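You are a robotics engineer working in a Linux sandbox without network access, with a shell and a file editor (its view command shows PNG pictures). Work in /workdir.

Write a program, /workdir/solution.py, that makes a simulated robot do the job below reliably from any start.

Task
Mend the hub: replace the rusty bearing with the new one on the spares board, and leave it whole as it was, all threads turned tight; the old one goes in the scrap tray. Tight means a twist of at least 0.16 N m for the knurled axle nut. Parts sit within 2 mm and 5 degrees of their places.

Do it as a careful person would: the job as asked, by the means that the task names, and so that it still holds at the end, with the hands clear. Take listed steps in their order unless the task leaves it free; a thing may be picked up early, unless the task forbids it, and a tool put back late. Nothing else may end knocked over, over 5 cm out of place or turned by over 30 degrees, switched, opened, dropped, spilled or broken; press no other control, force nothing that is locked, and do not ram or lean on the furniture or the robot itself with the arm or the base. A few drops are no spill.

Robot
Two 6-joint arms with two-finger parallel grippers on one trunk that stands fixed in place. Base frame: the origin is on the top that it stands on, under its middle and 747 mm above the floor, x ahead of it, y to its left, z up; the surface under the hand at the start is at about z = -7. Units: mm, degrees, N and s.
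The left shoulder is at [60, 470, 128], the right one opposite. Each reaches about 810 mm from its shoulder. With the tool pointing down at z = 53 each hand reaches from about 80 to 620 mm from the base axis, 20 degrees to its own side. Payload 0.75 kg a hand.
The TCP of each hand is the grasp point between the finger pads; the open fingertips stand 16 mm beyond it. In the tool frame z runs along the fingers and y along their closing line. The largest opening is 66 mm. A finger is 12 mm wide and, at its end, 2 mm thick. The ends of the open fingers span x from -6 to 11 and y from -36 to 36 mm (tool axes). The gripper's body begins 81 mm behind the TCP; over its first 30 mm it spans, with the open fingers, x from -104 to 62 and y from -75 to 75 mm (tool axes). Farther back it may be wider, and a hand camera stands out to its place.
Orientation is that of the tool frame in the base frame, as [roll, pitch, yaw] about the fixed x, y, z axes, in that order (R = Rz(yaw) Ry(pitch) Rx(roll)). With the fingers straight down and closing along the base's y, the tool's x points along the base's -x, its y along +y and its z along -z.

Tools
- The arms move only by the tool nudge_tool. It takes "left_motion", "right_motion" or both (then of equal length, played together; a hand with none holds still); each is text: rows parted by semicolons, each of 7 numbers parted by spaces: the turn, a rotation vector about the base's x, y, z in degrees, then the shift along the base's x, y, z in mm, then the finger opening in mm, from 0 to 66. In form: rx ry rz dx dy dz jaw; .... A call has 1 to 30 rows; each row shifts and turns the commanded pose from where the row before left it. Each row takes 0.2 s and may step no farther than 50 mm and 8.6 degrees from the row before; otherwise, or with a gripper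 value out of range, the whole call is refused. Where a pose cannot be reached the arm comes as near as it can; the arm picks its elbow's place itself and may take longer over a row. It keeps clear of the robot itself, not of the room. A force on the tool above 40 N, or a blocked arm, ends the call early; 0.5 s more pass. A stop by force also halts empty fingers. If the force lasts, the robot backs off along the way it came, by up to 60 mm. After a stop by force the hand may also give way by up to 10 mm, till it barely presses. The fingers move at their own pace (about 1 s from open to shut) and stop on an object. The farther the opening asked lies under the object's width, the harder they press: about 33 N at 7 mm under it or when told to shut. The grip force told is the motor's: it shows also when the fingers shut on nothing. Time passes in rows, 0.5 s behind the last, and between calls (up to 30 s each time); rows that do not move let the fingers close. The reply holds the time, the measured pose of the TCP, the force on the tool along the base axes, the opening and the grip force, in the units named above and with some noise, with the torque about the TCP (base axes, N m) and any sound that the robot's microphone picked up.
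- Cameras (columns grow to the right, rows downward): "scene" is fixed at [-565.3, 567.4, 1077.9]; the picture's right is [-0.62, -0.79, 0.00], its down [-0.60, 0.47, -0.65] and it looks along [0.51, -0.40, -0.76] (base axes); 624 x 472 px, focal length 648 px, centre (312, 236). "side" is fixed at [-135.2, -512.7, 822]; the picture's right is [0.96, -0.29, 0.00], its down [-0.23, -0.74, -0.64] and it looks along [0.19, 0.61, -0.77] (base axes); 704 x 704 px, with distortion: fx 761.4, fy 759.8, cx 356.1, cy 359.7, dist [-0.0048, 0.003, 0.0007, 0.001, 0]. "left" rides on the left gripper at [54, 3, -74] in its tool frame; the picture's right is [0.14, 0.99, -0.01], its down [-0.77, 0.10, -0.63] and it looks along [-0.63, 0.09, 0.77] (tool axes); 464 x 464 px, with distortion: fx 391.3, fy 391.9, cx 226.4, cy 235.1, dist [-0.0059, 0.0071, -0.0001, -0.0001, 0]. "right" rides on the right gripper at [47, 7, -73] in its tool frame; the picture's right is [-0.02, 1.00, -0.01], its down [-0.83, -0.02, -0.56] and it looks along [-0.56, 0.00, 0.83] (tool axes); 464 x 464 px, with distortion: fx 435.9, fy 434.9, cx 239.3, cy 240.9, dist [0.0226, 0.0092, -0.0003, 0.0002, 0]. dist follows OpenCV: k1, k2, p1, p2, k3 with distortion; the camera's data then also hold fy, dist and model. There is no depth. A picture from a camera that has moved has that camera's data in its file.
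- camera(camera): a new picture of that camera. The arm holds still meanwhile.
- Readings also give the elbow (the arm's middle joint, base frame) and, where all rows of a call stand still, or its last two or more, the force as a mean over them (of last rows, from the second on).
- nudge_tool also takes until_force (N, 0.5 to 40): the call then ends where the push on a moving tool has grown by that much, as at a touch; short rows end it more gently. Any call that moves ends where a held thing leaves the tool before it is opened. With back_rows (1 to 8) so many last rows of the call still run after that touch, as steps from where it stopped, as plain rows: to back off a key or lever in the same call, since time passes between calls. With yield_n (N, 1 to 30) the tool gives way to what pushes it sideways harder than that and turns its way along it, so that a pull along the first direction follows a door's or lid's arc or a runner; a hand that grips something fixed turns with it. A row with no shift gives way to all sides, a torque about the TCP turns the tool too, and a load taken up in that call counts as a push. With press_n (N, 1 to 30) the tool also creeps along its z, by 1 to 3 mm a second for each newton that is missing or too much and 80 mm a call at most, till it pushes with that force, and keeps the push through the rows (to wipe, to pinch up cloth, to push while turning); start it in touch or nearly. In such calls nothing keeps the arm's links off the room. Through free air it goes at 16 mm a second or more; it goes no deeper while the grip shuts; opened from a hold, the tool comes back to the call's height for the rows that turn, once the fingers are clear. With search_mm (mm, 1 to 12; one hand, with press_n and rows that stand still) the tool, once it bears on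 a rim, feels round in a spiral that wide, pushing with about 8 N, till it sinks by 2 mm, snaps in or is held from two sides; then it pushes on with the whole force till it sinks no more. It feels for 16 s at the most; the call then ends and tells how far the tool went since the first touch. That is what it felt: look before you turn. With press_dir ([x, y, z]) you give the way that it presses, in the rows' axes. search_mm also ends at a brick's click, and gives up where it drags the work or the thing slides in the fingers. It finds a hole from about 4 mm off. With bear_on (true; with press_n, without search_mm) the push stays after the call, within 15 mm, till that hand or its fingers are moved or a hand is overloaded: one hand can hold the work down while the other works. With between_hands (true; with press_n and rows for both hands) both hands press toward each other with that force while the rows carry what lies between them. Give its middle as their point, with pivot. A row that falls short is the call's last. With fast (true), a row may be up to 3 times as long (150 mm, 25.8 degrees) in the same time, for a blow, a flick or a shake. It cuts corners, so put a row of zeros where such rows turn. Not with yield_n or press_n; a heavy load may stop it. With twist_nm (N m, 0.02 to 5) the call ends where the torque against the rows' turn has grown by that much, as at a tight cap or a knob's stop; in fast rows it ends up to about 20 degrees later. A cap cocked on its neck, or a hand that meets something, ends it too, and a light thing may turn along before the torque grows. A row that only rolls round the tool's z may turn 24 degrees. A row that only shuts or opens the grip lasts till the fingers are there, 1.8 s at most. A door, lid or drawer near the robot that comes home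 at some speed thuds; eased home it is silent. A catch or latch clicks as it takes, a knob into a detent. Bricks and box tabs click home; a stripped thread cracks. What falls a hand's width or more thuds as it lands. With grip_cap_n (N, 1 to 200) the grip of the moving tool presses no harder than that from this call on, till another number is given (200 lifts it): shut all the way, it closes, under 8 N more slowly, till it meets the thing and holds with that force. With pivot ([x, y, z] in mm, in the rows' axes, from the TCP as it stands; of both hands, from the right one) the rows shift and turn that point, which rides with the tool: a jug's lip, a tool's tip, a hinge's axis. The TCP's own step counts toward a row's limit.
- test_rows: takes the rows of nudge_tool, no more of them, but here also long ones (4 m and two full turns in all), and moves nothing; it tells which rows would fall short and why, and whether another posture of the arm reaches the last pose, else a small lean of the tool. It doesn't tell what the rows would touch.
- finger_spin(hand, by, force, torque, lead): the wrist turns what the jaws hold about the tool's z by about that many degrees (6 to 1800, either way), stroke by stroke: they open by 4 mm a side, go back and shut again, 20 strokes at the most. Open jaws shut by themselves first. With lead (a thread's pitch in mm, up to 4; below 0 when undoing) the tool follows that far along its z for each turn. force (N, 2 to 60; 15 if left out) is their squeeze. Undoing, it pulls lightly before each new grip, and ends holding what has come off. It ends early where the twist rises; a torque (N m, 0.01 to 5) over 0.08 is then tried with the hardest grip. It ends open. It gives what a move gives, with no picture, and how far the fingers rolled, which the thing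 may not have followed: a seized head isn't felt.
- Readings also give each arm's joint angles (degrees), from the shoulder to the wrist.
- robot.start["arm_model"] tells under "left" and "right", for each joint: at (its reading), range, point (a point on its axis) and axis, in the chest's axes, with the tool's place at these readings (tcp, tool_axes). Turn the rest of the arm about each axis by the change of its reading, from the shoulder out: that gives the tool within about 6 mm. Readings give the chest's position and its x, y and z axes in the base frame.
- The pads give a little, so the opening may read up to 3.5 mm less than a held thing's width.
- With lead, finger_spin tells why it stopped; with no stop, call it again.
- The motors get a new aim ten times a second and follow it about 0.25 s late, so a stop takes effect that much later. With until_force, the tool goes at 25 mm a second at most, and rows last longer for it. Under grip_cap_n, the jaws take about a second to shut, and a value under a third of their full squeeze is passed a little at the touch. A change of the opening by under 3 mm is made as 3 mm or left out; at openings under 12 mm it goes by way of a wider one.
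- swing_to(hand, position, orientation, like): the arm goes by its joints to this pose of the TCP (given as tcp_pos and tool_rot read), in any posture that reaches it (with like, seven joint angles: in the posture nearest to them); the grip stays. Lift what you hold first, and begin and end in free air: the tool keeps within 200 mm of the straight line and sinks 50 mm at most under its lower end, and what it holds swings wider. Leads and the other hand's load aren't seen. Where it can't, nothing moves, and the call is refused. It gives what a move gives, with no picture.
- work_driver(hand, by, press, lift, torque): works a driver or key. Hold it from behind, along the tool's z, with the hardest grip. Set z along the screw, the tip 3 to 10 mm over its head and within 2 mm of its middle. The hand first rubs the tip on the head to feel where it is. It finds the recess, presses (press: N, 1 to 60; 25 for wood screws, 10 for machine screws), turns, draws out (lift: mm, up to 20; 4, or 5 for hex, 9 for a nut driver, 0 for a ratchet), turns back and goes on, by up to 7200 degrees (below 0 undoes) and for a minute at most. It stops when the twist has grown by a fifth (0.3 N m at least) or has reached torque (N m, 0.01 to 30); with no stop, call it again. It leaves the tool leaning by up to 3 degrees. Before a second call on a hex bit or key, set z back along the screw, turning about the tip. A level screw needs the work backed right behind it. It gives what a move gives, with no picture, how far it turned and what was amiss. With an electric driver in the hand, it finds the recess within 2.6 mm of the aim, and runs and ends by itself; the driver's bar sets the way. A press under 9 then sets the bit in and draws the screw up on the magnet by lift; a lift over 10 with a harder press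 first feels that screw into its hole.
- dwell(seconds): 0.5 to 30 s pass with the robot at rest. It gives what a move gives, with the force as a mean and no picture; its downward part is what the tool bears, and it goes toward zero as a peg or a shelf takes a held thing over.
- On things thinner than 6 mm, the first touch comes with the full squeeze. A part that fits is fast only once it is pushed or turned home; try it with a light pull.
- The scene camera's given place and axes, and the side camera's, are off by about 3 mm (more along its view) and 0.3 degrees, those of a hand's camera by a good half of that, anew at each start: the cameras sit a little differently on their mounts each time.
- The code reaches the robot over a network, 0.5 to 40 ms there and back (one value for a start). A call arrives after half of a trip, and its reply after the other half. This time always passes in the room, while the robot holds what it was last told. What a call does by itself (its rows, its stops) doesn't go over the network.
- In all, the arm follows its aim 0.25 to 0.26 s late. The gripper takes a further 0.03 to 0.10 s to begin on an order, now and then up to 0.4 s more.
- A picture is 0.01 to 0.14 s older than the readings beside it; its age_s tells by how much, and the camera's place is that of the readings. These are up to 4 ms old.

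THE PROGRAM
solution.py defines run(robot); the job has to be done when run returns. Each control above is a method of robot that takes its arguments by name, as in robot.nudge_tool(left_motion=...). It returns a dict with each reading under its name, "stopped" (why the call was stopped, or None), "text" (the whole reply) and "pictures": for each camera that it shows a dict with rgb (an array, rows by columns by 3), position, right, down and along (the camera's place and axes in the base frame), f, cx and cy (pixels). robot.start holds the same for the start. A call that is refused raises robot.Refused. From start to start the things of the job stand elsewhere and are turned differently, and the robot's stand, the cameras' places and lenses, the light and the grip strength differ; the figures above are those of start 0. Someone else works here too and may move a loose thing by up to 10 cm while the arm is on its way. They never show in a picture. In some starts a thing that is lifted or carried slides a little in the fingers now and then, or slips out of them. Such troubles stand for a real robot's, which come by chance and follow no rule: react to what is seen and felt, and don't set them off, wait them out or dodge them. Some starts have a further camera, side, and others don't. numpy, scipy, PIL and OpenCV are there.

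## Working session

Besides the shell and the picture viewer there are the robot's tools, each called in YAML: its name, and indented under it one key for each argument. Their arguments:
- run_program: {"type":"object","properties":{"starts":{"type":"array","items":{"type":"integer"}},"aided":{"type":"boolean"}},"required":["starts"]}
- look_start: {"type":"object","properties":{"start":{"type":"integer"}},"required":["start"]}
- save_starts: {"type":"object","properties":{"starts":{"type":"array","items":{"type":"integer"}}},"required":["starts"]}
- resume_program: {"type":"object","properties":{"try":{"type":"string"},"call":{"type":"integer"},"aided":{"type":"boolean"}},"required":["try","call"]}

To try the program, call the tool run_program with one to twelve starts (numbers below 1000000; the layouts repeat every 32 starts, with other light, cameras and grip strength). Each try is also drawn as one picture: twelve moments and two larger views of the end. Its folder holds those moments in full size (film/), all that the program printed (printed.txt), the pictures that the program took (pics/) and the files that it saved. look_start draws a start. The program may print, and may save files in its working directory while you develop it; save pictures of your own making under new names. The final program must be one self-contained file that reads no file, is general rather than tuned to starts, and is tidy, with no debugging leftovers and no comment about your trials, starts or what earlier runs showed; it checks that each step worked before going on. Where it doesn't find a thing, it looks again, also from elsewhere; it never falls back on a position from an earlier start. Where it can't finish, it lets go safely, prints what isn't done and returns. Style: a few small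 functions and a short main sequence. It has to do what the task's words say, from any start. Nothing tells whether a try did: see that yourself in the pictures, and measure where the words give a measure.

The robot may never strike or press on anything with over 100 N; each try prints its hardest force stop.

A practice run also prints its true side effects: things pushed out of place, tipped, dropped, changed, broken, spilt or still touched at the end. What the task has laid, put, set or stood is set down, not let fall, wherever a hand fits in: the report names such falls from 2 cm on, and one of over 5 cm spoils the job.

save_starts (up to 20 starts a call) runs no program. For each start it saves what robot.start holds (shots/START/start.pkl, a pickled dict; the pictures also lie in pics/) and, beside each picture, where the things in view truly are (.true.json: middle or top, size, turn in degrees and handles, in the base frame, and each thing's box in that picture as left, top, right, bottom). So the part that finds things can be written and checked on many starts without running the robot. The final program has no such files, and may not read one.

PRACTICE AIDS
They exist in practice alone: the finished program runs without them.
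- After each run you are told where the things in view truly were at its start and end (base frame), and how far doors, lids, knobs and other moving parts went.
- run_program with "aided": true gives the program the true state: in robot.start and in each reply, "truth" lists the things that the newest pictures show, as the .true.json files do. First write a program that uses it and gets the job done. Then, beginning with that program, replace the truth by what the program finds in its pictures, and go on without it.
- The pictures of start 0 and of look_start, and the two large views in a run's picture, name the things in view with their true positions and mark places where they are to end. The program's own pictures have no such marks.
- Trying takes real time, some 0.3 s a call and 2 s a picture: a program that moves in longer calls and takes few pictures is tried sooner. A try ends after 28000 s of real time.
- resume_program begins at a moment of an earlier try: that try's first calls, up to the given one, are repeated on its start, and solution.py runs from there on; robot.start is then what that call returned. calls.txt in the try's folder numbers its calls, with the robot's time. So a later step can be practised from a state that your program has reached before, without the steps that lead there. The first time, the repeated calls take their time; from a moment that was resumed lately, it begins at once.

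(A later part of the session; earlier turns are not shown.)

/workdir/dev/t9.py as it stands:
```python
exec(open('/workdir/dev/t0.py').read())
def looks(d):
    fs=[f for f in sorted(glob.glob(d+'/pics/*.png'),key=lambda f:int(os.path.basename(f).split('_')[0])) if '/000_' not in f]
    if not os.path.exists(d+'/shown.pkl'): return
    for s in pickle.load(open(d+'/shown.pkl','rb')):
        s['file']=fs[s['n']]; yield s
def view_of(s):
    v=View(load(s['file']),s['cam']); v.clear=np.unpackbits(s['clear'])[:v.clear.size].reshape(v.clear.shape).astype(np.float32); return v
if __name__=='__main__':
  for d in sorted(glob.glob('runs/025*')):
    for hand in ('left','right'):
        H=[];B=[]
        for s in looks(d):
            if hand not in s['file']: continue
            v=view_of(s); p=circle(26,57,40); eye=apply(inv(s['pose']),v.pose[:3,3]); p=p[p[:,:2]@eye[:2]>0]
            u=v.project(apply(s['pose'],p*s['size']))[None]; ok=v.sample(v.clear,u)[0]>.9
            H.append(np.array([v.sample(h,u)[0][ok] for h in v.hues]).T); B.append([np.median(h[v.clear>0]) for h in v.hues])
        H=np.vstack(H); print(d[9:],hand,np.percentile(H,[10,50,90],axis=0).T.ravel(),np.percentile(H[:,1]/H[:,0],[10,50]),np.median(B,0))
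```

```bash
cd /workdir && cat src/e_find.py src/f_handle.py
```

```text
# ---------------------------------------------------------------- finding things

SWINGS = (0, 20, -20, 40, -40, 65, -65, 90, -90, 120, -120, 150, -150)


def backed(arm, pose, distance, side=1):
    """The pose drawn back so that the camera sees its place between the fingers, or else beside the load."""
    eye = arm.mount[:3, 3]
    if arm.load:
        return pose @ frame(np.multiply([0.33, 0.32 * side, -1], distance - eye[2]) - eye)
    return pose @ frame(distance * eye / norm(eye))


def look(bench, arm, place, distance, swing=0):
    """A picture of a place from the arm's camera."""
    poses = (backed(arm, pointing(place, arm.heading(place) + swing + more, lean), distance, side)
             for lean in (0, 15, -15, 30, 45) for more in SWINGS for side in ((1, -1) if arm.load else (0,)))
    pose = bench.posture(arm, poses, (), 66, 0)
    arm.jaw = arm.jaw if arm.load else 66
    bench.travel(arm, pose)
    return arm.view()


def sightings(views, part, height):
    """Places on the table where the fixed cameras see the part's colour, the likeliest first."""
    places = lattice((300, 480, 0), 5) + [120, 0, 0]
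    score = sum(colour_match(view, part, frame([0, 0, height]), 1, places) ** 2 for view in views)
    found = []
    while score.max() > 0.04 and len(found) < 3:
        found.append(places[score.argmax()] * 1.)
        score[norm(places - found[-1], axis=1) < 50] = 0
    return found


def guesses(bench, part, last, height=0):
    """Places to look for a thing, with the distance to look from: where it was, then farther afield."""
    if last is not None:
        yield from ((last, 70), (last, 170))
    if part.colour:
        for arm in bench.arms:
            bench.rest(arm)
        yield from ((place, 120) for place in sightings(bench.overview(), part, height))
    places = lattice((200, 400, 0), 130) + [140., 0, 0]
    for index in np.argsort(norm(places - (bench.hub if last is None else last), axis=1)):
        yield places[index], 170


def spot_hub(bench, view, place, reach, play=(3, 3, 0.5, 0.4)):
    """Where near a place the picture shows the foot of the hub with its present parts; None if it does not."""
    base = next((part for part in bench.stack if part.colour == 'red'), AXLE)
    model = base.joined([part for part in [AXLE, *bench.stack] if part not in (base, NUT)])
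    model = replace(model, screens=base.solids_of([NUT_TRAVEL] * (NUT in bench.stack)))
    pose = search(view, model, raised(frame(place), base.seat * bench.size), bench.size, reach)
    pose = fit(view, model, pose, bench.size, play)
    shown(view, model, pose, bench.size, 'hub')  #D
    if match(view, model, pose, bench.size)[0] < 0.33:
        return None
    return apply(pose, [0, 0, model.height * bench.size]) - [0, 0, AXLE.height * bench.size]


def sees_hub(bench, view, reach=6, place=None):
    """Whether the picture shows the hub; if so, its place is updated."""
    place = spot_hub(bench, view, bench.hub if place is None else place, reach)
    if place is not None:
        bench.hub = place * [1, 1, 0]
    return place is not None


def find_hub(bench):
    """Look at the hub from close by, after searching for it if it has been moved; gives the picture."""
    for place, distance in guesses(bench, SHELL, bench.hub, SHELL.seat):
        with suppress(NoRoom):
            if distance == 70 or sees_hub(bench, look(bench, bench.worker, place + [0, 0, 110], distance), 110, place):
                before = bench.hub
                view = look(bench, bench.worker, bench.on_axle(AXLE.height), 50)
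                if sees_hub(bench, view, 30) and norm(bench.hub - before) < 15:
                    return view
    raise Trouble('the hub is not to be seen')


def height_on_axle(bench, view, part, highest):
    """How far above its seat the picture shows a part on the axle; None if it is not there."""
    model = replace(part, screens=part.solids_of([each for each in [AXLE, *bench.stack] if each.seat != part.seat]))
    pose, shifts = frame(bench.on_axle(part.seat)), np.arange(-2, highest, 0.5)[:, None] * [0, 0, 1]
    pose = frame(shifts[match(view, model, pose, bench.size, shifts).argmax()]) @ pose
    pose = fit(view, model, pose, bench.size, (0.1, 0.1, 2, 0.1), (3, 2))
    shown(view, model, pose, bench.size, 'axle', lift=pose[2, 3] - part.seat * bench.size)  #D
    return pose[2, 3] - part.seat * bench.size if match(view, model, pose, bench.size)[0] > 0.3 else None


def sees(bench, view, part, place, reach):
    """Whether the picture shows a loose part near a place; if so, its pose is updated."""
    pose = search(view, part, frame(place), bench.size, reach, 12)
    poses = [fit(view, part, pose, bench.size, (5, 5, 5, 0.3))]
    scores = [match(view, part, poses[0], bench.size)[0]]
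    for yaw in range(0, 360, 60) if scores[0] < 0.75 else ():
        tilted = pose @ frame([0, 0, 3], turn(apply(upright([0, 0, 0], yaw), [0.42, 0, 0])))
        poses.append(fit(view, part, search(view, part, tilted, bench.size, 6, 12), bench.size, (5, 5, 5, 10)))
        scores.append(match(view, part, poses[-1], bench.size)[0] - 0.1)
    shown(view, part, poses[np.argmax(scores)], bench.size, 'loose', scores=np.round(scores, 2))  #D
    if max(scores) > 0.42:
        bench.loose[part] = poses[np.argmax(scores)]
    return max(scores) > 0.42


def find(bench, part):
    """Look for a loose part with the camera of the arm that suits."""
    last = bench.loose[part][:3, 3] if part in bench.loose else None
    for place, distance in guesses(bench, part, last, 4):
        arm = bench.worker if norm(place - bench.worker.shoulder) < 620 else bench.helper
        with suppress(NoRoom):
            view = look(bench, arm, place + [0, 0, part.height], distance)
            if sees(bench, view, part, place, 0.45 * (distance + 100)):
                return
    raise Trouble(f'the {part.name} is not to be seen')


def find_tray(bench, arm):
    """Look past the arm's load for a place in the tray that is well away from its walls."""
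    for place, _ in guesses(bench, TRAY, bench.loose[TRAY][:3, 3] if TRAY in bench.loose else None):
        yellow = np.zeros_like(bench.bare)
        for swing in (0, 60, -60):
            with suppress(NoRoom):
                view = look(bench, arm, place, 215, swing)
                yellow |= (plan(view, view.colour('yellow'), 12) > 0.3) & (distances(place) < 200)
                inside = CELL * ndimage.distance_transform_edt(ndimage.binary_closing(yellow, iterations=2))
                note('  tray', place, inside.max(), level=2)  #D
                if inside.max() < 12:
                    break
                place = CELLS[inside > inside.max() - 5].mean(0)
                bench.loose[TRAY] = frame(place)
                if inside.max() > 38:
                    return place
    raise Trouble('the scrap tray is not to be seen')


# ---------------------------------------------------------------- calibration

def adjust(bench, arm, looks):
    """Fit the joint offsets, the camera's mount and the parts' size so that all looks at the shell agree."""
    spread = np.r_[np.radians([0.4, 0.7, 0.7, 3, 3, 3]), [30] * 3, np.radians([0.5, 0.5, 0.01]),
                   [1.5] * 3, np.radians([0.2] * 3), 0.06 if arm is bench.worker else 1e-6]
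    size = 1 if arm is bench.worker else bench.size

    def misfit(change):
        values = change * spread
        arm.offset, arm.base, arm.mount = values[:6], shifted(frame(), values[6:12]), shifted(arm.bracket, values[12:18])
        bench.size = size + values[18]
        errors = [change, [(arm.base[2, 3] - 4) / 8]]
        for joints, middle, axis in looks:
            camera = arm.pose_at(joints) @ arm.mount
            error = apply(camera, middle * bench.size) - bench.on_axle(FLANGE_TOP)
            errors += [error @ camera[:3, :3] / [0.25, 0.25, norm(middle) / 250], (camera[:2, :3] @ axis) / 0.015]
        return np.concatenate(errors)

    left = misfit(least_squares(misfit, np.zeros(19), loss='soft_l1', f_scale=2).x)
    note(' adjust', np.degrees(arm.offset), gap(arm.base, frame()) * [1, 1, 1, 57, 57, 57], gap(arm.mount, arm.bracket)[:3], round(bench.size, 4), left[20:].reshape(-1, 5)[:, :3].ravel().round(1), level=2)  #D
    return abs(left).max()


def measure_shell(bench, arm, joints, view, reach, depth):
    """The joints, and the shell's flange and axis in the camera's frame; None if the picture does not show it."""
    model = replace(SHELL, screens=SHELL.solids_of([BEARING, CAP, NUT_TRAVEL]))
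    view.pose = arm.pose_at(joints) @ arm.mount
    pose = search(view, model, frame(bench.on_axle(SHELL.seat)), bench.size, reach, depth)
    pose = fit(view, model, pose, bench.size, (10, 10, 10, 5), (8, 5, 3, 2, 2) if depth else (3, 2, 2))
    shown(view, model, pose, bench.size, 'cal')  #D
    if match(view, model, pose, bench.size)[0] < 0.25:
        return None
    seen = inv(view.pose) @ pose
    return joints, apply(seen, [0, 0, (FLANGE_TOP - SHELL.seat) * bench.size]) / bench.size, seen[:3, 2]


def calibrate(bench, arm):
    """Look at the shell from several sides to learn where the hand and its camera truly are."""
    shots, looks = [], []
    for distance, swing in ((165, 0), (100, -80), (90, 0), (100, 80), (180, 60), (130, -40), (220, 0), (130, 40)):
        if len(looks) < 6 and (looks or distance > 150):
            with suppress(NoRoom):
                view = look(bench, arm, bench.on_axle(FLANGE_TOP), distance, swing)
                seen = measure_shell(bench, arm, arm.joints, view, 60, 40 if len(looks) < 3 else 8)
                if seen:
                    shots.append((arm.joints, view))
                    looks.append(seen)
                    adjust(bench, arm, looks)
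    looks = list(filter(None, (measure_shell(bench, arm, *shot, 4, 0) for shot in shots)))
    if len(looks) < 4 or adjust(bench, arm, looks) > 8:
        raise Trouble(f'the pictures of the {arm.hand} camera do not agree on the hub')


def gauge_fingers(bench):
    """Touch the shell's flange to learn how far the worker's fingertips stand out from its camera."""
    arm = bench.worker
    find_hub(bench)
    place = bench.on_axle(FLANGE_TOP) + [0, 0, TIP]
    pose = bench.posture(arm, (pointing(place, arm.heading(place) + swing) for swing in SWINGS), [AXLE])
    arm.jaw = 47 * bench.size
    arm.move(raised(pose, 45))
    arm.creep(raised(pose, 7), stride=12)
    longer = arm.creep(raised(pose, -8)) - 8
    note(' gauge', longer, arm.width)  #D
    arm.move(raised(pose, 65))
    if abs(longer) > 7:
        raise Trouble('the fingers do not touch the flange where it is seen')
    arm.base, arm.mount = raised(arm.base, -longer), frame([0, 0, -longer]) @ arm.mount


# ---------------------------------------------------------------- handling loose parts

def grips(bench, arm, part, pose, leans):
    """Tool poses that grip a part in the given pose with level jaws, the handiest first."""
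    easiest = pointing(pose[:3, 3], arm.heading(pose[:3, 3]))
    for lean in leans:
        poses = [pose @ pointing([0, 0, part.pinch * bench.size], arm.heading(pose[:3, 3]) + swing, lean)
                 for swing in range(-180, 180, 15)]
        yield from sorted((each for each in poses if abs(each[2, 1]) < 0.15 and each[2, 2] < -0.55),
                          key=lambda each: norm(gap(each, easiest)[3:]))


def carries(arm, place):
    """Tool poses that hold the load upright at a place, the handiest first."""
    held = upright(place) @ inv(arm.hold)
    facing = np.degrees(np.arctan2(-held[0, 1], held[1, 1]))
    return (upright(place, arm.heading(place) + swing - facing) @ inv(arm.hold) for swing in SWINGS)


def holds(bench, arm, part):
    return -4 < arm.width - part.width * bench.size < 2


def grasp(bench, arm, part, rest, pose, over=0):
    """Lower the open fingers round a part that rests in a pose, from some height over it, and grip it."""
    arm.jaw = part.width * bench.size + (7 if part in bench.stack else 18)
    arm.move(raised(pose, (part.height - part.pinch) * bench.size + over + 14))
    if arm.creep(pose, stride=10) > 3:
        raise Trouble(f'the fingers do not get round the {part.name}')
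    arm.grip(0)
    note(' grasp', part.name, arm.width, arm.squeeze, 'f', arm.force, (inv(arm.pose) @ rest)[:3, 3], level=2)  #D
    if not holds(bench, arm, part):
        raise Trouble(f'the fingers missed the {part.name}')
    arm.load, arm.hold = part, inv(arm.pose) @ rest
    check_load(bench, arm)


def check_load(bench, arm):
    """Measure in a picture how the load sits in the fingers now."""
    part, view, size, held = arm.load, arm.view(past_load=False), bench.size, arm.pose @ arm.hold
    model = replace(part, colour='', screens=part.solids_of([AXLE] * (part in bench.stack)))
    poses = [fit(view, model, search(view, model, held, size, 0), size, (2, 2, 1, 0.7))]
    for tilt in (0, -0.2, 0.2):
        pose = search(view, model, arm.pose @ frame(rotation=turn([0, tilt, 0])) @ arm.hold, size, 7, 8)
        poses.append(fit(view, model, pose, size, (4, 4, 4, 4 if tilt else 1)))
    scores = [match(view, model, pose, size)[0] - doubt for pose, doubt in zip(poses, (0, 0.08, 0.18, 0.18))]
    shown(view, model, poses[np.argmax(scores)], size, 'hand', scores=np.round(scores, 2), slid=gap(inv(arm.pose) @ poses[np.argmax(scores)], arm.hold) * [1, 1, 1, 57, 57, 57], free=gap(inv(arm.pose) @ poses[1], arm.hold) * [1, 1, 1, 57, 57, 57], held_=held, tool_=arm.pose)  #D
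    if max(scores) < 0.25 or not holds(bench, arm, part):
        raise Trouble(f'the {part.name} is not in the fingers')
    arm.hold = inv(arm.pose) @ poses[np.argmax(scores)]


def let_go(arm, rise):
    """Open the fingers a little and draw them off upward."""
    arm.grip(arm.width + 14)
    arm.load = None
    arm.move(raised(arm.target, rise))


def pick_up(bench, arm, part, leans):
    """Take a loose part that has been found, after a last close look."""
    known = bench.loose[part]
    pose = bench.posture(arm, grips(bench, arm, part, known, leans), [part, TRAY], part.width + 18)
    arm.jaw = 66
    bench.travel(arm, withdrawn(pose, 50))
    if not sees(bench, arm.view(), part, known[:3, 3], 20):
        raise Trouble(f'the {part.name} is no longer where it was')
    rest = bench.loose[part]
    pose = min(grips(bench, arm, part, rest, leans), key=lambda each: norm(gap(each, pose)[3:]))
    grasp(bench, arm, part, rest, pose)
    del bench.loose[part]
    arm.move(raised(arm.target, 45))


def set_down(bench, arm, place):
    """Set the load down at a place by touch, and let go."""
    part = arm.load
    pose = bench.posture(arm, carries(arm, place), [TRAY], part.width + 18)
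    rest = pose @ arm.hold
    bench.travel(arm, raised(pose, 50))
    check_load(bench, arm)
    arm.move(raised(rest @ inv(arm.hold), 28))
    if arm.creep(raised(rest @ inv(arm.hold), 8), stride=6) > 2 or arm.creep(raised(rest @ inv(arm.hold), -12)) < 0.5:
        raise Trouble(f'the {part.name} does not come to rest where it should')
    bench.loose[part] = frame((arm.pose @ arm.hold)[:3, 3])
    note(' set', part.name, bench.loose[part][:3, 3])  #D
    let_go(arm, 50)


def free_spot(bench, arm, taker, leans):
    """A bare place on the table where the arm can set its load down and the taker can grip it."""
    margin = np.min([CELL * ndimage.distance_transform_edt(bench.bare), distances(bench.hub) - 75,
                     *(distances(pose[:3, 3]) - part.radius - 5 for part, pose in bench.loose.items())], axis=0)
    cost = 0.3 * distances(bench.hub) - 4 * np.minimum(margin - arm.load.radius, 45) - np.minimum(distances(0), 170)
    for shoulder in (arm.shoulder, taker.shoulder):
        behind_trunk = (CELLS[..., 0] < 80) & (CELLS[..., 1] * np.sign(shoulder[1]) < 110)
        cost += 0.25 * np.maximum(abs(distances(shoulder) - 380), 70)
        cost[(margin < arm.load.radius + 12) | (distances(shoulder) > 670) | behind_trunk] = np.inf
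    while np.isfinite(cost.min()):
        place = CELLS.reshape(-1, 3)[cost.argmin()] * 1.
        options = (arm, carries(arm, place)), (taker, grips(bench, taker, arm.load, frame(place), leans))
        if all(bench.roomiest(each, list(poses)[:5], least=14) is not None for each, poses in options):
            return place
        cost[distances(place) < 20] = np.inf
    raise NoRoom(f'there is no free place for the {arm.load.name}')


def fetch(bench, part, taker, leans=(0,)):
    """Get a loose part into the taker's fingers; the other arm passes it by way of the table if need be."""
    if taker.load is part:
        return
    giver = bench.other(taker)
    if giver.load is not part:
        find(bench, part)
        if bench.roomiest(taker, grips(bench, taker, part, bench.loose[part], leans), [part, TRAY]) is None:
            giver = bench.nearest(bench.loose[part][:3, 3])
            pick_up(bench, giver, part, (30, 15, 45, 0, -20, -45))
    if giver.load is part:
        set_down(bench, giver, free_spot(bench, giver, taker, leans))
    pick_up(bench, taker, part, leans)


def park(bench, part):
    """Stand a part that has come off the hub on the table."""
    fetch(bench, part, bench.worker)
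    set_down(bench, bench.worker, free_spot(bench, bench.worker, bench.worker, (0,)))


def scrap(bench, part):
    """Lay a part in the scrap tray, and see that it lies there."""
    if TRAY not in bench.loose:
        find_tray(bench, bench.helper)
    place = bench.loose[TRAY][:3, 3]
    arm = next((arm for arm in bench.arms if arm.load is part), bench.nearest(place))
    if arm.load and bench.roomiest(arm, carries(arm, place), [TRAY], rise=120) is None:
        set_down(bench, arm, free_spot(bench, arm, bench.nearest(place), (0, 15, 30)))
        arm = bench.nearest(place)
    fetch(bench, part, arm, (0, 15, 30))
    place = find_tray(bench, arm)
    set_down(bench, arm, place + [0, 0, 3])
    if not sees(bench, look(bench, arm, place + [0, 0, 12], 70), part, place + [0, 0, 3], 40):
        raise Trouble(f'the {part.name} is not in the tray')
```

```bash
cd /workdir && cat src/g_hub.py src/y_debug.py src/z_main.py
```

```text
# ---------------------------------------------------------------- work on the axle

STROKE = 160                # the wrist turns the nut from this angle to its opposite


def lift_clear(bench, arm):
    """Draw the load up and off the axle."""
    rise = bench.on_axle(AXLE.height)[2] - (arm.pose @ arm.hold)[2, 3]
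    level = frame(arm.pose[:3, 3], arm.target[:3, :3])
    if arm.creep(raised(level, rise + 6), stride=6, force=6) > 4:
        raise Trouble(f'the {arm.load.name} sticks on the axle')
    arm.move(raised(level, rise + 30))


def grip_on_axle(bench, part, leans):
    """Grip the topmost part on the axle."""
    arm = bench.worker
    find_hub(bench)
    rest = frame(bench.on_axle(part.seat))
    over = (AXLE.height - part.seat - part.height) * bench.size
    pose = bench.posture(arm, grips(bench, arm, part, rest, leans), [AXLE], part.width + 18, over + 50)
    bench.travel(arm, withdrawn(pose, over + 50) @ frame([leans[0], 0, 0]))
    if not sees_hub(bench, arm.view()):
        raise Trouble('the hub is no longer where it was')
    moved = frame(bench.on_axle(part.seat) - rest[:3, 3])
    grasp(bench, arm, part, moved @ rest, moved @ pose, over)


def hold_shell(bench):
    """Let the helper take hold of the shell's barrel from the side."""
    arm = bench.helper
    find_hub(bench)
    place = bench.on_axle(BARREL)
    poses = (pointing(place, arm.heading(place) + swing, lean) for swing in SWINGS[:7] for lean in (70, 64))
    pose = bench.posture(arm, poses, [AXLE], 66, 0)
    arm.jaw = 66
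    bench.travel(arm, withdrawn(pose, 60))
    seen = spot_hub(bench, arm.view(), bench.hub, 15, (5, 5, 5, 1))
    if seen is None:
        raise Trouble('the hub is no longer where it was')
    note(' helper sees', seen - bench.hub, np.degrees(arm.joints))  #D
    arm.busy = True
    arm.move(frame(seen - bench.hub) @ pose, 4)
    arm.grip(15)
    note(' helper holds', arm.width, gap(arm.pose, frame(seen - bench.hub) @ pose)[:3], truth('stand'))  #D
    if abs(arm.width - 29 * bench.size) > 4:
        raise Trouble('the fingers missed the hub shell')


def release_shell(arm):
    arm.grip(66)
    arm.move(withdrawn(arm.target, 60))
    arm.busy = False


def pull_out(bench):
    """Pull the gripped bearing ever harder, while the helper bears down on the shell, till it comes free."""
    arm, helper = bench.worker, bench.helper
    apart = arm.pose[2, 3] - helper.pose[2, 3]
    for force in range(3, 37, 3):
        arm.pull, helper.pull = force, -force
        helper.move(helper.target)
        arm.move(raised(arm.target, 0.8))
        note('  pull', force, gap(arm.pose, arm.target)[:3], gap(helper.pose, helper.target)[:3], round(arm.pose[2, 3] - helper.pose[2, 3] - apart, 1), arm.reply[arm.hand + '_force'], arm.reply[helper.hand + '_force'], arm.width, level=2)  #D
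        if arm.pose[2, 3] - helper.pose[2, 3] > apart + 7:
            return arm.relax()
    raise Trouble(f'the {arm.load.name} sticks in the shell')


def take_off(bench, part):
    """Take the topmost part off the axle."""
    if part is NUT:
        unscrew(bench)
    else:
        if part.seat == UPPER_SEAT:
            hold_shell(bench)
        grip_on_axle(bench, part, (30, 25, 38) if part.seat == LOWER_SEAT else (0,))
        if bench.helper.busy:
            pull_out(bench)
        lift_clear(bench, bench.worker)
    bench.stack.remove(part)
    if bench.helper.busy:
        release_shell(bench.helper)


def over_axle(bench, part):
    """Bring a part over the axle's end, looking at both on the way; gives the tool pose at which they touch."""
    arm = bench.worker
    fetch(bench, part, arm)
    top = bench.on_axle(AXLE.height)
    rest = bench.posture(arm, carries(arm, bench.on_axle(part.seat)), [AXLE], part.width + 14, 100) @ arm.hold
    tool = frame(top, (rest @ inv(arm.hold))[:3, :3])
    asides = (backed(arm, tool, part.pinch * bench.size + 50, side) for side in (1, -1))
    bench.travel(arm, bench.posture(arm, asides, (), part.width, 0))
    if not sees_hub(bench, arm.view(), 10):
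        raise Trouble('the hub is no longer where it was')
    rest[:3, 3] = bench.on_axle(AXLE.height)
    arm.move(raised(rest @ inv(arm.hold), 14), 12)
    check_load(bench, arm)
    return rest @ inv(arm.hold)


def enter(bench, pose, caught):
    """Try the load on the axle's end, each time where it is then likeliest to fit, till it has caught."""
    arm, spots = bench.worker, lattice((3.5, 3.5, 0), 0.25)
    belief = np.exp(-norm(spots, axis=1) / 0.6)
    near = np.exp(-(norm(spots[:, None] - spots, axis=2) / 0.8) ** 2)
    for attempt in range(7):
        aim = frame(spots[(near @ belief).argmax()]) @ pose
        if attempt:
            arm.move(raised(aim, 10))
        left = arm.creep(raised(aim, -4))
        note(' enter', arm.load.name, attempt, 'left %.1f' % left, (inv(pose) @ arm.pose)[:2, 3])  #D
        tried = gap(arm.pose, pose)[:3] * [1, 1, 0]
        if caught(left):
            return
        belief *= 0.1 + ramp(norm(spots - tried, axis=1), 0.5, 1.3)
    raise Trouble(f'the {arm.load.name} does not go on the axle')


def slide_on(bench, part):
    """Slide a part down the axle to its seat."""
    arm = bench.worker
    pose = over_axle(bench, part)
    enter(bench, pose, lambda left: left < 1)
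    depth = min((AXLE.height - part.seat) * bench.size + 2, PALM + part.pinch)
    pose[:2, 3] = (pose[:2, 3] + arm.pose[:2, 3]) / 2
    left = arm.creep(raised(pose, -depth), stride=6, force=6)
    note(' slid', part.name, 'left %.1f' % left, 'high %.1f' % ((arm.pose @ arm.hold)[2, 3] - part.seat * bench.size))  #D
    if left > 9:
        raise Trouble(f'the {part.name} sticks on the axle')
    bench.stack.append(part)
    let_go(arm, max(bench.on_axle(AXLE.height)[2] - arm.pose[2, 3], 0) + 25)


def press_home(bench):
    """Press on the upper bearing with the fingertips till it is felt to be down on its seat."""
    arm = bench.worker
    find_hub(bench)
    place = bench.on_axle(UPPER_SEAT + BEARING.height) + [0, 0, TIP]
    pose = bench.posture(arm, (pointing(place, arm.heading(place) + swing) for swing in SWINGS), [AXLE])
    arm.jaw = 23 * bench.size
    arm.move(raised(pose, 36))
    arm.creep(raised(pose, 7), stride=10)
    high = arm.creep(raised(pose, -3)) - 3
    note(' before press', high)  #D
    arm.relax()
    for arm.pull in (-8, -16, -22, -28, -14, 0):
        arm.play([], rest=2)
        note('  press', arm.pull, arm.reply[arm.hand + '_force'], gap(arm.pose, pose)[:3])  #D
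    arm.move(raised(pose, 10))
    high = arm.creep(raised(pose, -3)) - 3
    note(' after press', high)  #D
    arm.move(raised(pose, 55))
    if high > 1.3:
        raise Trouble('the upper bearing does not go home')


def grip_nut(bench, angle):
    """Grip the nut lightly with the wrist at an angle; gives its height above its seat."""
    arm = bench.worker
    arm.roll(angle, rise=8)
    view = arm.view()
    high = height_on_axle(bench, view, NUT, 14) if sees_hub(bench, view) else None
    if high is None:
        raise Trouble('the nut is not seen on the axle')
    rest = raised(frame(bench.on_axle(NUT.seat)), high)
    if arm.creep(frame(apply(rest, [0, 0, NUT.pinch]), arm.target[:3, :3]), stride=4) > 3:
        raise Trouble('the fingers do not get round the nut')
    arm.grip(NUT.width * bench.size - 4.5)
    if not holds(bench, arm, NUT):
        raise Trouble('the fingers missed the nut')
    arm.hold = inv(arm.pose) @ rest
    note(' nut %.1f' % high, bench.hub[:2], arm.hold[:3, 3], arm.width, arm.squeeze, truth('nut', 'stand'), level=2)  #D
    return high


def approach_nut(bench):
    arm = bench.worker
    find_hub(bench)
    place = bench.on_axle(AXLE.height) + [0, 0, 22]
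    arm.jaw = NUT.width * bench.size + 20
    arm.move(pointing(place, arm.heading(place)))


def nut_is_free(bench):
    """Whether the gripped nut follows a light pull."""
    arm = bench.worker
    left = arm.creep(raised(frame(arm.pose[:3, 3], arm.target[:3, :3]), 4), force=3)
    note(' pull left %.1f' % left, level=2)  #D
    arm.relax()
    return left < 1.5


def unscrew(bench):
    """Turn the nut off the axle, stroke by stroke."""
    arm = bench.worker
    approach_nut(bench)
    for _ in range(12):
        high = grip_nut(bench, STROKE)
        if high < PITCH:
            arm.grip(arm.jaw - 6)
            arm.roll(STROKE - 40, step=6)
            arm.grip(arm.jaw + 6)
        if not arm.roll(-STROKE, rise=PITCH):
            raise Trouble('the nut does not turn')
        if high > (AXLE.height - NUT.seat) * bench.size - 2 * PITCH and nut_is_free(bench):
            arm.load = NUT
            arm.grip(arm.jaw - 6)
            return arm.move(raised(arm.target, 30))
        arm.grip(arm.width + 20)
    raise Trouble('the nut does not come off')


def tighten(bench):
    """Turn the gripped nut on in small steps; tells whether it then resists well beyond the twist asked."""
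    arm = bench.worker
    arm.grip(arm.jaw - 6)
    for _ in range(25):
        if np.degrees(arm.goal[5]) > STROKE + 6 or not arm.roll(np.degrees(arm.goal[5]) + 2, step=1, rest=2):
            break
        lag = np.degrees(arm.goal[5] + arm.trim[5] - arm.joints[5])
        note('  tighten %.0f lag %.2f' % (np.degrees(arm.goal[5]), lag), arm.twist, gap(arm.pose, arm.target)[:3], level=2)  #D
        if lag > 2:
            arm.roll(np.degrees(arm.joints[5]), step=1)
            return True
    return False


def start_nut(bench, nut):
    """Set the nut on the axle's end and give it a first turn, so that it holds against a light pull."""
    arm = bench.worker

    def caught(_):
        angle = np.degrees(arm.goal[5])
        arm.roll(STROKE, rise=-1, step=16)
        if not nut_is_free(bench):
            return True
        arm.roll(angle, rise=4)
        return False

    enter(bench, over_axle(bench, nut), caught)
    bench.stack.append(nut)
    let_go(arm, 35)


def screw_down(bench):
    """Turn the nut down stroke by stroke till it is tight, and see that it is on its seat."""
    arm = bench.worker
    approach_nut(bench)
    for _ in range(12):
        high = grip_nut(bench, -STROKE)
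        turned = arm.roll(STROKE, rise=-min(PITCH, high), step=22 if high > 2.5 * PITCH else 7, twist_nm=0.1)
        tight = not turned and tighten(bench)
        arm.grip(arm.width + 20)
        if tight:
            break
    arm.move(raised(arm.target, 35))
    high = height_on_axle(bench, find_hub(bench), NUT, 14)
    note(' nut end', high)  #D
    if not tight or high is None or high > 1.8:
        raise Trouble('the nut is not tight on its seat')


import pickle, sys, time, traceback  #D
np.set_printoptions(precision=2, suppress=True, linewidth=400)  #D
_files = {1: open('dbg.txt', 'w'), 2: open('all.txt', 'w')}; TRUTH = {}; STATE = dict(t=0, n=0, p=0, shown=[])  #D
def note(*a, level=1):  #D
    for k in range(level, 3): print('%d/%.0f' % (STATE['n'], STATE['t']), *a, file=_files[k], flush=True)  #D
def heard(arm, reply):  #D
    odd = [l for l in reply['text'].split('\n') if not l.startswith(('left_', 'right_', 'chest', 'time_s')) and 'joints allow' not in l and 'stops so far' not in l]  #D
    if odd: note('  !', arm.hand, odd, arm.pose[:3, 3], reply[arm.hand + '_force'])  #D
def truth(*names):  #D
    return [(t['name'][:7], *[round(v) for v in t['centre']], t['tilt']) for t in TRUTH.get('now', []) if 'tilt' in t and any(n in t['name'] for n in names)]  #D
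def shown(view, part, pose, size, tag, **more):  #D
    score = match(view, part, pose, size)[0]  #D
    STATE['shown'].append(dict(n=view.lens['n'], cam=view.pose, clear=np.packbits(view.clear > 0), part=vars(part).copy(), pose=pose, size=size, tag=tag, score=score, truth=TRUTH.get('now'), **more))  #D
    pickle.dump(STATE['shown'], open('shown.pkl', 'wb'))  #D
    note('  see', tag, part.name, pose[:3, 3], np.degrees(pose[:2, 2]).round(1), round(float(score), 2), *['%s %s' % (k, np.round(v, 2)) for k, v in more.items() if k[-1] != '_'], 'p%d' % view.lens['n'], level=2)  #D
class Spy:  #D
    def __init__(self, robot):  #D
        self._r, self.start, self.Refused = robot, robot.start, robot.Refused; TRUTH['now'] = robot.start.get('truth', [])  #D
    def __getattr__(self, name):  #D
        def call(**k):  #D
            o = getattr(self._r, name)(**k); STATE['n'] += 1; STATE['t'] = o.get('time_s', STATE['t'])  #D
            if 'truth' in o: TRUTH['now'] = o['truth']  #D
            for p in o.get('pictures', {}).values(): p['n'] = STATE['p']; STATE['p'] += 1  #D
            return o  #D
        return call  #D
RESUME = None  #D
def keep(bench, steps):  #D
    names = {id(v): k for k, v in globals().items() if isinstance(v, (Part, type, type(keep))) and k not in ('Rotation',)}  #D
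    class P(pickle.Pickler):  #D
        def persistent_id(self, o): return 'robot' if o is bench.robot else names.get(id(o))  #D
    with open('state%d.pkl' % STATE['n'], 'wb') as f: P(f).dump((bench, steps, STATE['n'], list(bench.robot.start['pictures'])))  #D
def restore(robot):  #D
    class U(pickle.Unpickler):  #D
        def persistent_load(self, k): return robot if k == 'robot' else globals()[k]  #D
    import io, zlib  #D
    bench, steps, STATE['n'], cams = U(io.BytesIO(zlib.decompress(min(RESUME, key=lambda r: abs(r[0] - robot.start['time_s']))[1]))).load(); robot.start = dict(pictures=cams)  #D
    if 'experiment' in globals(): steps = experiment(bench, steps)  #D
    return bench, steps  #D
# ---------------------------------------------------------------- the job

def survey(bench):
    """See from afar where the things are, and choose the arm that works on the hub."""
    views = []
    for _ in range(2):
        views += bench.overview()
        bench.leaflet = find_leaflet(2 * views + [arm.view() for arm in bench.arms])
        for arm in bench.arms:
            bench.rest(arm)
    for part in (TRAY, BEARING):
        bench.loose.update({part: frame(place) for place in sightings(views, part, 4)[:1]})
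    for place in sightings(views, SHELL, SHELL.seat):
        bench.hub, bench.worker, bench.helper = place, bench.nearest(place), bench.other(bench.nearest(place))
        with suppress(Trouble):
            calibrate(bench, bench.worker)
            note('size %.3f' % bench.size, [round(t['size'][2] / 148, 3) for t in TRUTH['now'] if t['name'] == 'axle stand'], 'leaflet', [apply(inv(bench.leaflet), t['centre'])[:2] - [97, 0] for t in TRUTH['now'] if t['name'] == 'hub leaflet'])  #D
            return
    raise Trouble('the hub is not to be seen')


def calibrate_helper(bench):
    calibrate(bench, bench.helper)


def inspect_bearings(bench):
    """See whether the upper bearing has rust or a clean blue seal; gives the steps that follow from that."""
    view, pose = find_hub(bench), frame(bench.on_axle(UPPER_SEAT))
    blue, rust = (colour_match(view, part, pose, bench.size, np.zeros((1, 3)))[0] for part in (BEARING, RUSTY))
    note(' colours', blue, rust)  #D
    if abs(blue - rust) < 0.15:
        raise Trouble('it is not to be seen which bearing is rusty')
    if blue > rust:
        below, rusty, above = [], replace(RUSTY, seat=LOWER_SEAT), [SPACER, SHELL.joined([BEARING])]
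    else:
        below, rusty, above = [SPACER, SHELL], RUSTY, []
    spare = replace(BEARING, name='new bearing', seat=rusty.seat)
    bench.stack = [*below, rusty, *above]
    bench.loose = {spare if part is BEARING else part: pose for part, pose in bench.loose.items()}
    return [(remove, part) for part in [*reversed(above), rusty]] + [(mount, part) for part in [spare, *above]]


def remove(bench, part):
    """Take a part off the axle and put it aside, or in the tray if it is rusty."""
    if part in bench.stack:
        take_off(bench, part)
    (scrap if part.colour == 'rust' else park)(bench, part)


def mount(bench, part):
    """Put a part on the axle, and see that it is on its seat."""
    if part not in bench.stack:
        (start_nut if part is NUT else slide_on)(bench, part)
    if part is NUT:
        screw_down(bench)
    elif part.seat + part.height == CAP.seat:
        press_home(bench)
    high = height_on_axle(bench, find_hub(bench), part, 14)
    note(' mounted', part.name, high, truth(part.name[-4:], 'stand'))  #D
    if high is None or high > 2:
        raise Trouble(f'the {part.name} is not on its seat')


def recover(bench):
    """After trouble, bring the arms into free air and find out where a lost load has gone."""
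    lost = []
    for arm in bench.arms:
        arm.wake()
    for arm in (bench.worker, bench.helper):
        below = bench.hub is not None and norm((arm.pose[:3, 3] - bench.hub)[:2]) < 25
        below = below * max(AXLE.height * bench.size - (arm.pose @ (arm.hold if arm.load else frame()))[2, 3], 0)
        if arm.load and (below > 3 or not holds(bench, arm, arm.load)):
            lost.append(arm.load)
            bench.loose[arm.load], arm.load = frame(arm.pose[:3, 3] * [1, 1, 0]), None
        if arm.busy:
            release_shell(arm)
        elif below or arm.pose[2, 3] < 100:
            arm.grip(arm.jaw if arm.load else arm.width + 14)
            arm.move(raised(arm.target, below + 40))
        arm.wake()
    for part in lost:
        bench.stack = [each for each in bench.stack if each is not part]
        if height_on_axle(bench, find_hub(bench), part, 14) is not None:
            bench.stack.append(part)
            del bench.loose[part]


def persist(bench, step, *details):
    """Do a step; after trouble, recover and try it again."""
    for tries_left in (3, 2, 1, 0):
        note('STEP', step.__name__, *[getattr(d, 'name', '') for d in details], truth('stand', *[d.name[-5:] for d in details if hasattr(d, 'name')]))  #D
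        try:
            return step(bench, *details)
        except Trouble:
            note('TROUBLE', traceback.format_exc().split('Trouble: ')[-1].split('NoRoom: ')[-1].strip(), '|', ' '.join('%s:%d' % (f.name, f.lineno) for f in traceback.extract_tb(sys.exc_info()[2])[1:]))  #D
            if not tries_left:
                raise
        with suppress(Trouble):
            recover(bench)


def withdraw(bench):
    """Set down whatever is still held, and take the hands out of the way."""
    with suppress(Trouble):
        recover(bench)
    for arm in bench.arms:
        with suppress(Trouble):
            if arm.load:
                set_down(bench, arm, free_spot(bench, arm, arm, (0,)))
            if not arm.busy:
                bench.rest(arm)


def run(robot):
    robot = Spy(robot)  #D
    bench = Bench(robot) if not RESUME else None  #D
    bench = Bench(robot)  #R
    steps = [(survey,), (calibrate_helper,), (gauge_fingers,),
             (remove, NUT), (remove, CAP), (inspect_bearings,), (mount, CAP), (mount, NUT)]
    if RESUME: bench, steps = restore(robot)  #D
    try:
        while steps:
            keep(bench, steps)  #D
            steps[:1] = persist(bench, *steps[0]) or []
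        print('The hub is mended, and the rusty bearing is in the scrap tray.')
    except Trouble as trouble:
        undone = [' '.join([step.__name__, *(part.name for part in parts)]) for step, *parts in steps]
        print(f'Stopped because {trouble}. Not done: {", ".join(undone)}.')
    except Exception: note(traceback.format_exc()[-1200:]); print('CRASH'); return  #D
    withdraw(bench)
    bench.overview(); note('END', truth('stand', 'bear', 'shell', 'cap', 'nut', 'spacer'))  #D
```

```bash
cd /workdir && cat dev/build.py dev/log.sh dev/ov.py dev/ed.py; ls runs | tail -20; ls runs/032_start0
```

```text
# usage: build.py [STATE.pkl [EXTRA.py]] | build.py final
import sys,glob,zlib,re,py_compile
L=''.join(open(f).read() for f in sorted(glob.glob('/workdir/src/*.py'))).split('\n')
if sys.argv[1:]==['final']:
    s=re.sub(r'\n{4,}','\n\n\n','\n'.join(l[:-4] if l.endswith('  #R') else l for l in L if not l.endswith('#D')))
else:
    s='\n'.join(l for l in L if not l.endswith('#R'))
    if sys.argv[1:] and sys.argv[1]!='-':
        R=[]
        for a in sys.argv[1].split(','):
            d,n=a.split(':'); d='/workdir/runs/'+d
            t=[float(l.split()[1]) for l in open(d+'/calls.txt') if l.split()[0]==n][0]
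            R.append((t,zlib.compress(open(d+'/state%s.pkl'%n,'rb').read())))
        s+='RESUME = %r\n'%R
    if sys.argv[2:]: s+=open(sys.argv[2]).read()
open('/workdir/solution.py','w').write(s); py_compile.compile('/workdir/solution.py',doraise=True)
# usage: log.sh RUNGLOB [grep-regex [file [width]]]
cd /workdir; for d in runs/$1; do echo "== ${d#runs/}"; grep -E "${2:-.}" $d/${3:-dbg}.txt | tr -d "',[]" | tr -s ' ' | cut -c1-${4:-170}; done
# usage: ov.py RUNGLOB filter-expr [cols size]
__name__='x'; exec(open('/workdir/dev/t9.py').read())
ims=[]; full=os.environ.get('FULL')
for d in sorted(glob.glob('/workdir/runs/'+sys.argv[1])):
    for s in looks(d):
        if not eval(sys.argv[2],dict(s,name=s['part']['name'],np=np)): continue
        v=view_of(s); part=Part(**s['part']); pts,_=outline(v,part,s['pose'],s['size']); u=v.project(apply(s['pose'],pts))
        c=np.clip((u.min(0)+u.max(0))/2,0,463); h=min(232,max((u.max(0)-u.min(0)).max()*.62,40))
        if full: c,h=(232,232),232
        ims.append(draw(v,[u],max(1,int(300/h)),(*c,h),text='%s p%d %s %.2f'%(d.split('start')[1],s['n'],s['tag'],s['score'])))
print(len(ims)); mont(ims[:int(os.environ.get('N',36))],int(sys.argv[3]) if len(sys.argv)>3 else 5,int(sys.argv[4]) if len(sys.argv)>4 else 280,rot=False)
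import glob
def _f(f): return glob.glob('/workdir/src/%s_*.py'%f)[0] if len(f)==1 else f
def sub(f,a,b):
    f=_f(f); s=open(f).read(); assert s.count(a)==1,(f,a,s.count(a)); open(f,'w').write(s.replace(a,b,1))
def between(f,a,b,new):
    f=_f(f); s=open(f).read(); i=s.index(a); j=s.index(b,i) if b else len(s); open(f,'w').write(s[:i]+new+s[j:])
025_start8
026_start0
026_start1
027_start0
027_start1
027_start34
027_start67
028_start0
028_start1
029_start0
029_start1
030_start0
030_start1
030_start2
030_start6
031_start0
031_start1
031_start2
031_start6
032_start0
all.txt
calls.txt
dbg.txt
film
film.png
pics
printed.txt
shown.pkl
solution.py
state442.pkl
state493.pkl
state552.pkl
```

```bash
cd /workdir && FULL=1 python3 dev/ov.py '032*' 'tag=="hub" and score<0.4' 3 460; bash dev/log.sh '032*' '.' all 200 | tail -50; head -3 runs/032_start0/calls.txt; tail -2 runs/032_start0/calls.txt
```

```text
4
493/646 mounted new bearing -1.2934955682381784 (axle st 120 -11 66 0) (bearing 120 -11 45 0) (bearing -46 -158 57 0) (rusty b 31 251 1 0)
493/646 STEP mount spacer tube (axle st 120 -11 66 0)
493/646 travel right 147.28 -217.19 119.12 69. -0. 112. -1. 72. 3. room 44 ends 44 11
495/650 see loose spacer tube 163.16 -188.38 3.38 -0.1 -0.2 0.78 scores 0.78 p6
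495/650 travel right 163.06 -188.68 100.72 68. 7. 108. -1. 69. 3. room 45 ends 45 4
497/652 see loose spacer tube 163.25 -188.27 3.43 0. -0.2 0.81 scores 0.81 p7
506/662 creep 1 12.2/4 8.9/6 5.4/5 4.1/6 1.9/6 1.0/4 0.5/6 -1.4/6 aim 2.4 -0.19 0.29 trim 0.1 -0.2 0.3 0.4 -0.1 -0.2
508/663 grasp spacer tube 16.0 32.9 f 5.6 0.09 0.1 45.14
509/663 see hand spacer tube 164.18 -187.15 2.34 -0.4 -0.3 0.73 scores 0.73 0.65 0.5 0.33 slid -1.07 -0.57 1.06 0.35 -0.3 0. free -1.42 -0.82 1.66 0.6 -0.26 0. p8
510/666 travel right 69.24 -20.47 243.67 87. 33. 45. -1. 106. 9. room 26 ends 32 15
512/670 see hub axle 120.16 -15.44 0. 0.2 0.1 0.76 p9
514/672 see hand spacer tube 122.58 -14.85 155.13 -0.4 0.4 0.73 scores 0.73 0.65 0.43 0.4 slid 0.02 -0.04 0.27 0.1 0.23 0. free -0.02 -0.04 0.4 0.09 0.28 0. p10
530/687 creep 1 11.7/4 11.7/5 10.1/5 10.0/5 8.3/5 7.2/4 6.8/4 5.4/4 5.4/3 5.3/6 5.4/6 5.1/6 4.9/8 1.4/4 0.5/4 -1.3/4 aim 1.7 0.06 -0.47 trim 0.1 -0.2 0.3 0.2 -0.1 -0.1
530/687 enter spacer tube 0 left -1.3 0.44 -0.16
547/707 creep 1 81.3/4 75.0/4 71.0/4 66.3/2 56.5/8 49.6/6 43.5/6 37.3/6 31.4/6 25.5/7 19.0/6 13.5/6 9.5/7 4.8/6 3.9/7 3.7/9 3.6/15 aim 4.7 0.1 -1.01 trim 0.4 0. 0. 0.3 -0.9 -0.1
547/707 slid spacer tube left 3.6 high 1.6
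550/712 travel right 113.61 -38.86 189.5 82. 28. 63. -1. 93. 3. room 27 ends 27 4
552/714 see hub axle 120.67 -15.61 0.2 0.1 0. 0.75 p11
552/714 see axle spacer tube 120.77 -15.6 55.37 0. 0. 0.74 lift -1.83 p11
552/714 mounted spacer tube -1.8322418021190003 (axle st 120 -11 66 0) (spacer 120 -11 78 0)
552/714 STEP mount hub shell (axle st 120 -11 66 0) (hub she -46 -158 24 0)
552/714 travel right -38.07 -196.52 131.34 107. 2. 107. -1. 75. 3. room 44 ends 44 18
554/718 see loose hub shell -44.26 -163.94 0.4 -0. 0.3 0.79 scores 0.79 p12
554/718 travel right -44.32 -163.26 112.04 106. 10. 103. -1. 72. 2. room 30 ends 30 4
556/720 see loose hub shell -44.16 -163.57 0.36 -0. 0.4 0.78 scores 0.78 p13
564/729 creep 1 12.6/5 8.8/6 6.1/5 3.5/6 1.8/4 0.6/5 -2.1/1 aim 2.7 -0.29 -0.46 trim 0.5 -0. 0. 0.4 -0.2 0.1
566/732 grasp hub shell 37.8 32.8 f 7.9 0.89 0.35 61.58
567/732 see hand hub shell -44.21 -163.23 0.07 -0.1 0.5 0.92 scores 0.92 0.84 0.58 0.42 slid -0.35 -0.36 0.02 0.1 0.07 0. free -0.34 -0.37 0.02 0.1 0.08 0. p14
568/734 travel right 63.04 -26.15 257.31 88. 31. 45. -2. 107. 10. room 17 ends 17 15
570/738 see hub axle 117.7 -24.34 -0.01 0.1 -0.1 0.22 p15
570/738 TROUBLE the hub is no longer where it was | mount:1340 slide_on:1109 over_axle:1081
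574/741 STEP mount hub shell (axle st 120 -11 66 0) (hub she 66 -23 215 1)
574/741 travel right 63.04 -26.15 257.31 88. 31. 45. -2. 107. 10. room 36 ends 36 3
576/743 see hub axle 117.81 -18.49 -0.01 0.1 -0.1 0.2 p16
576/743 TROUBLE the hub is no longer where it was | mount:1340 slide_on:1109 over_axle:1081
580/746 STEP mount hub shell (axle st 120 -11 66 0) (hub she 62 -23 220 0)
580/746 travel right 63.04 -26.15 257.31 88. 31. 45. -2. 107. 10. room 43 ends 43 3
582/747 see hub axle 117.89 -18.73 -0. 0.1 -0.1 0.22 p17
582/747 TROUBLE the hub is no longer where it was | mount:1340 slide_on:1109 over_axle:1081
586/750 STEP mount hub shell (axle st 120 -11 66 0) (hub she 62 -23 220 0)
586/750 travel right 63.04 -26.15 257.31 88. 31. 45. -2. 107. 10. room 43 ends 43 3
588/752 see hub axle 117.98 -18.59 -0. 0.1 -0.1 0.23 p18
588/752 TROUBLE the hub is no longer where it was | mount:1340 slide_on:1109 over_axle:1081
592/755 travel right -40.2 -167.98 111.6 106. 8. 105. -2. 71. 2. room 24 ends 24 15
594/759 see hand hub shell -39.89 -169.29 48.71 -0.1 0.2 0.92 scores 0.92 0.84 0.6 0.73 slid -0.15 0.11 0.03 -0.1 -0.11 0. free -0.15 0.11 0.04 -0.1 -0.11 0. p19
603/769 creep 1 12.6/4 9.0/4 5.9/4 4.1/4 2.6/3 1.9/4 0.6/4 -0.7/3 aim 0.5 0.53 -0.67 trim -0.2 -0.1 0.1 0.2 -0.2 -0.3
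612/777 creep 1 18.3/3 17.3/3 16.9/5 15.6/5 14.5/4 12.9/3 12.4/3 12.3/7 12.3/14 aim 11.5 0.01 0.6 trim 0.1 0. 0. 0.1 -0.2 0.2
612/777 set hub shell -40.06 -167.17 0.33
615/782 travel right 329.9 -410. 318. 14. 0. 73. -1. 111. 5. room 26 ends 31 25
618/788 END (axle st 120 -11 66 0) (bearing 120 -11 45 0) (spacer 120 -11 78 0) (hub she -42 -162 24 0) (bearing -42 -162 57 0) (dust ca 207 -118 -1 0) (knurled 99 -140 -2 0) (rusty b 31 251 1 0)
1 0.8 s swing_to
2 1.5 s swing_to
3 1.5 s camera
617 787.6 s camera
618 787.6 s camera
```

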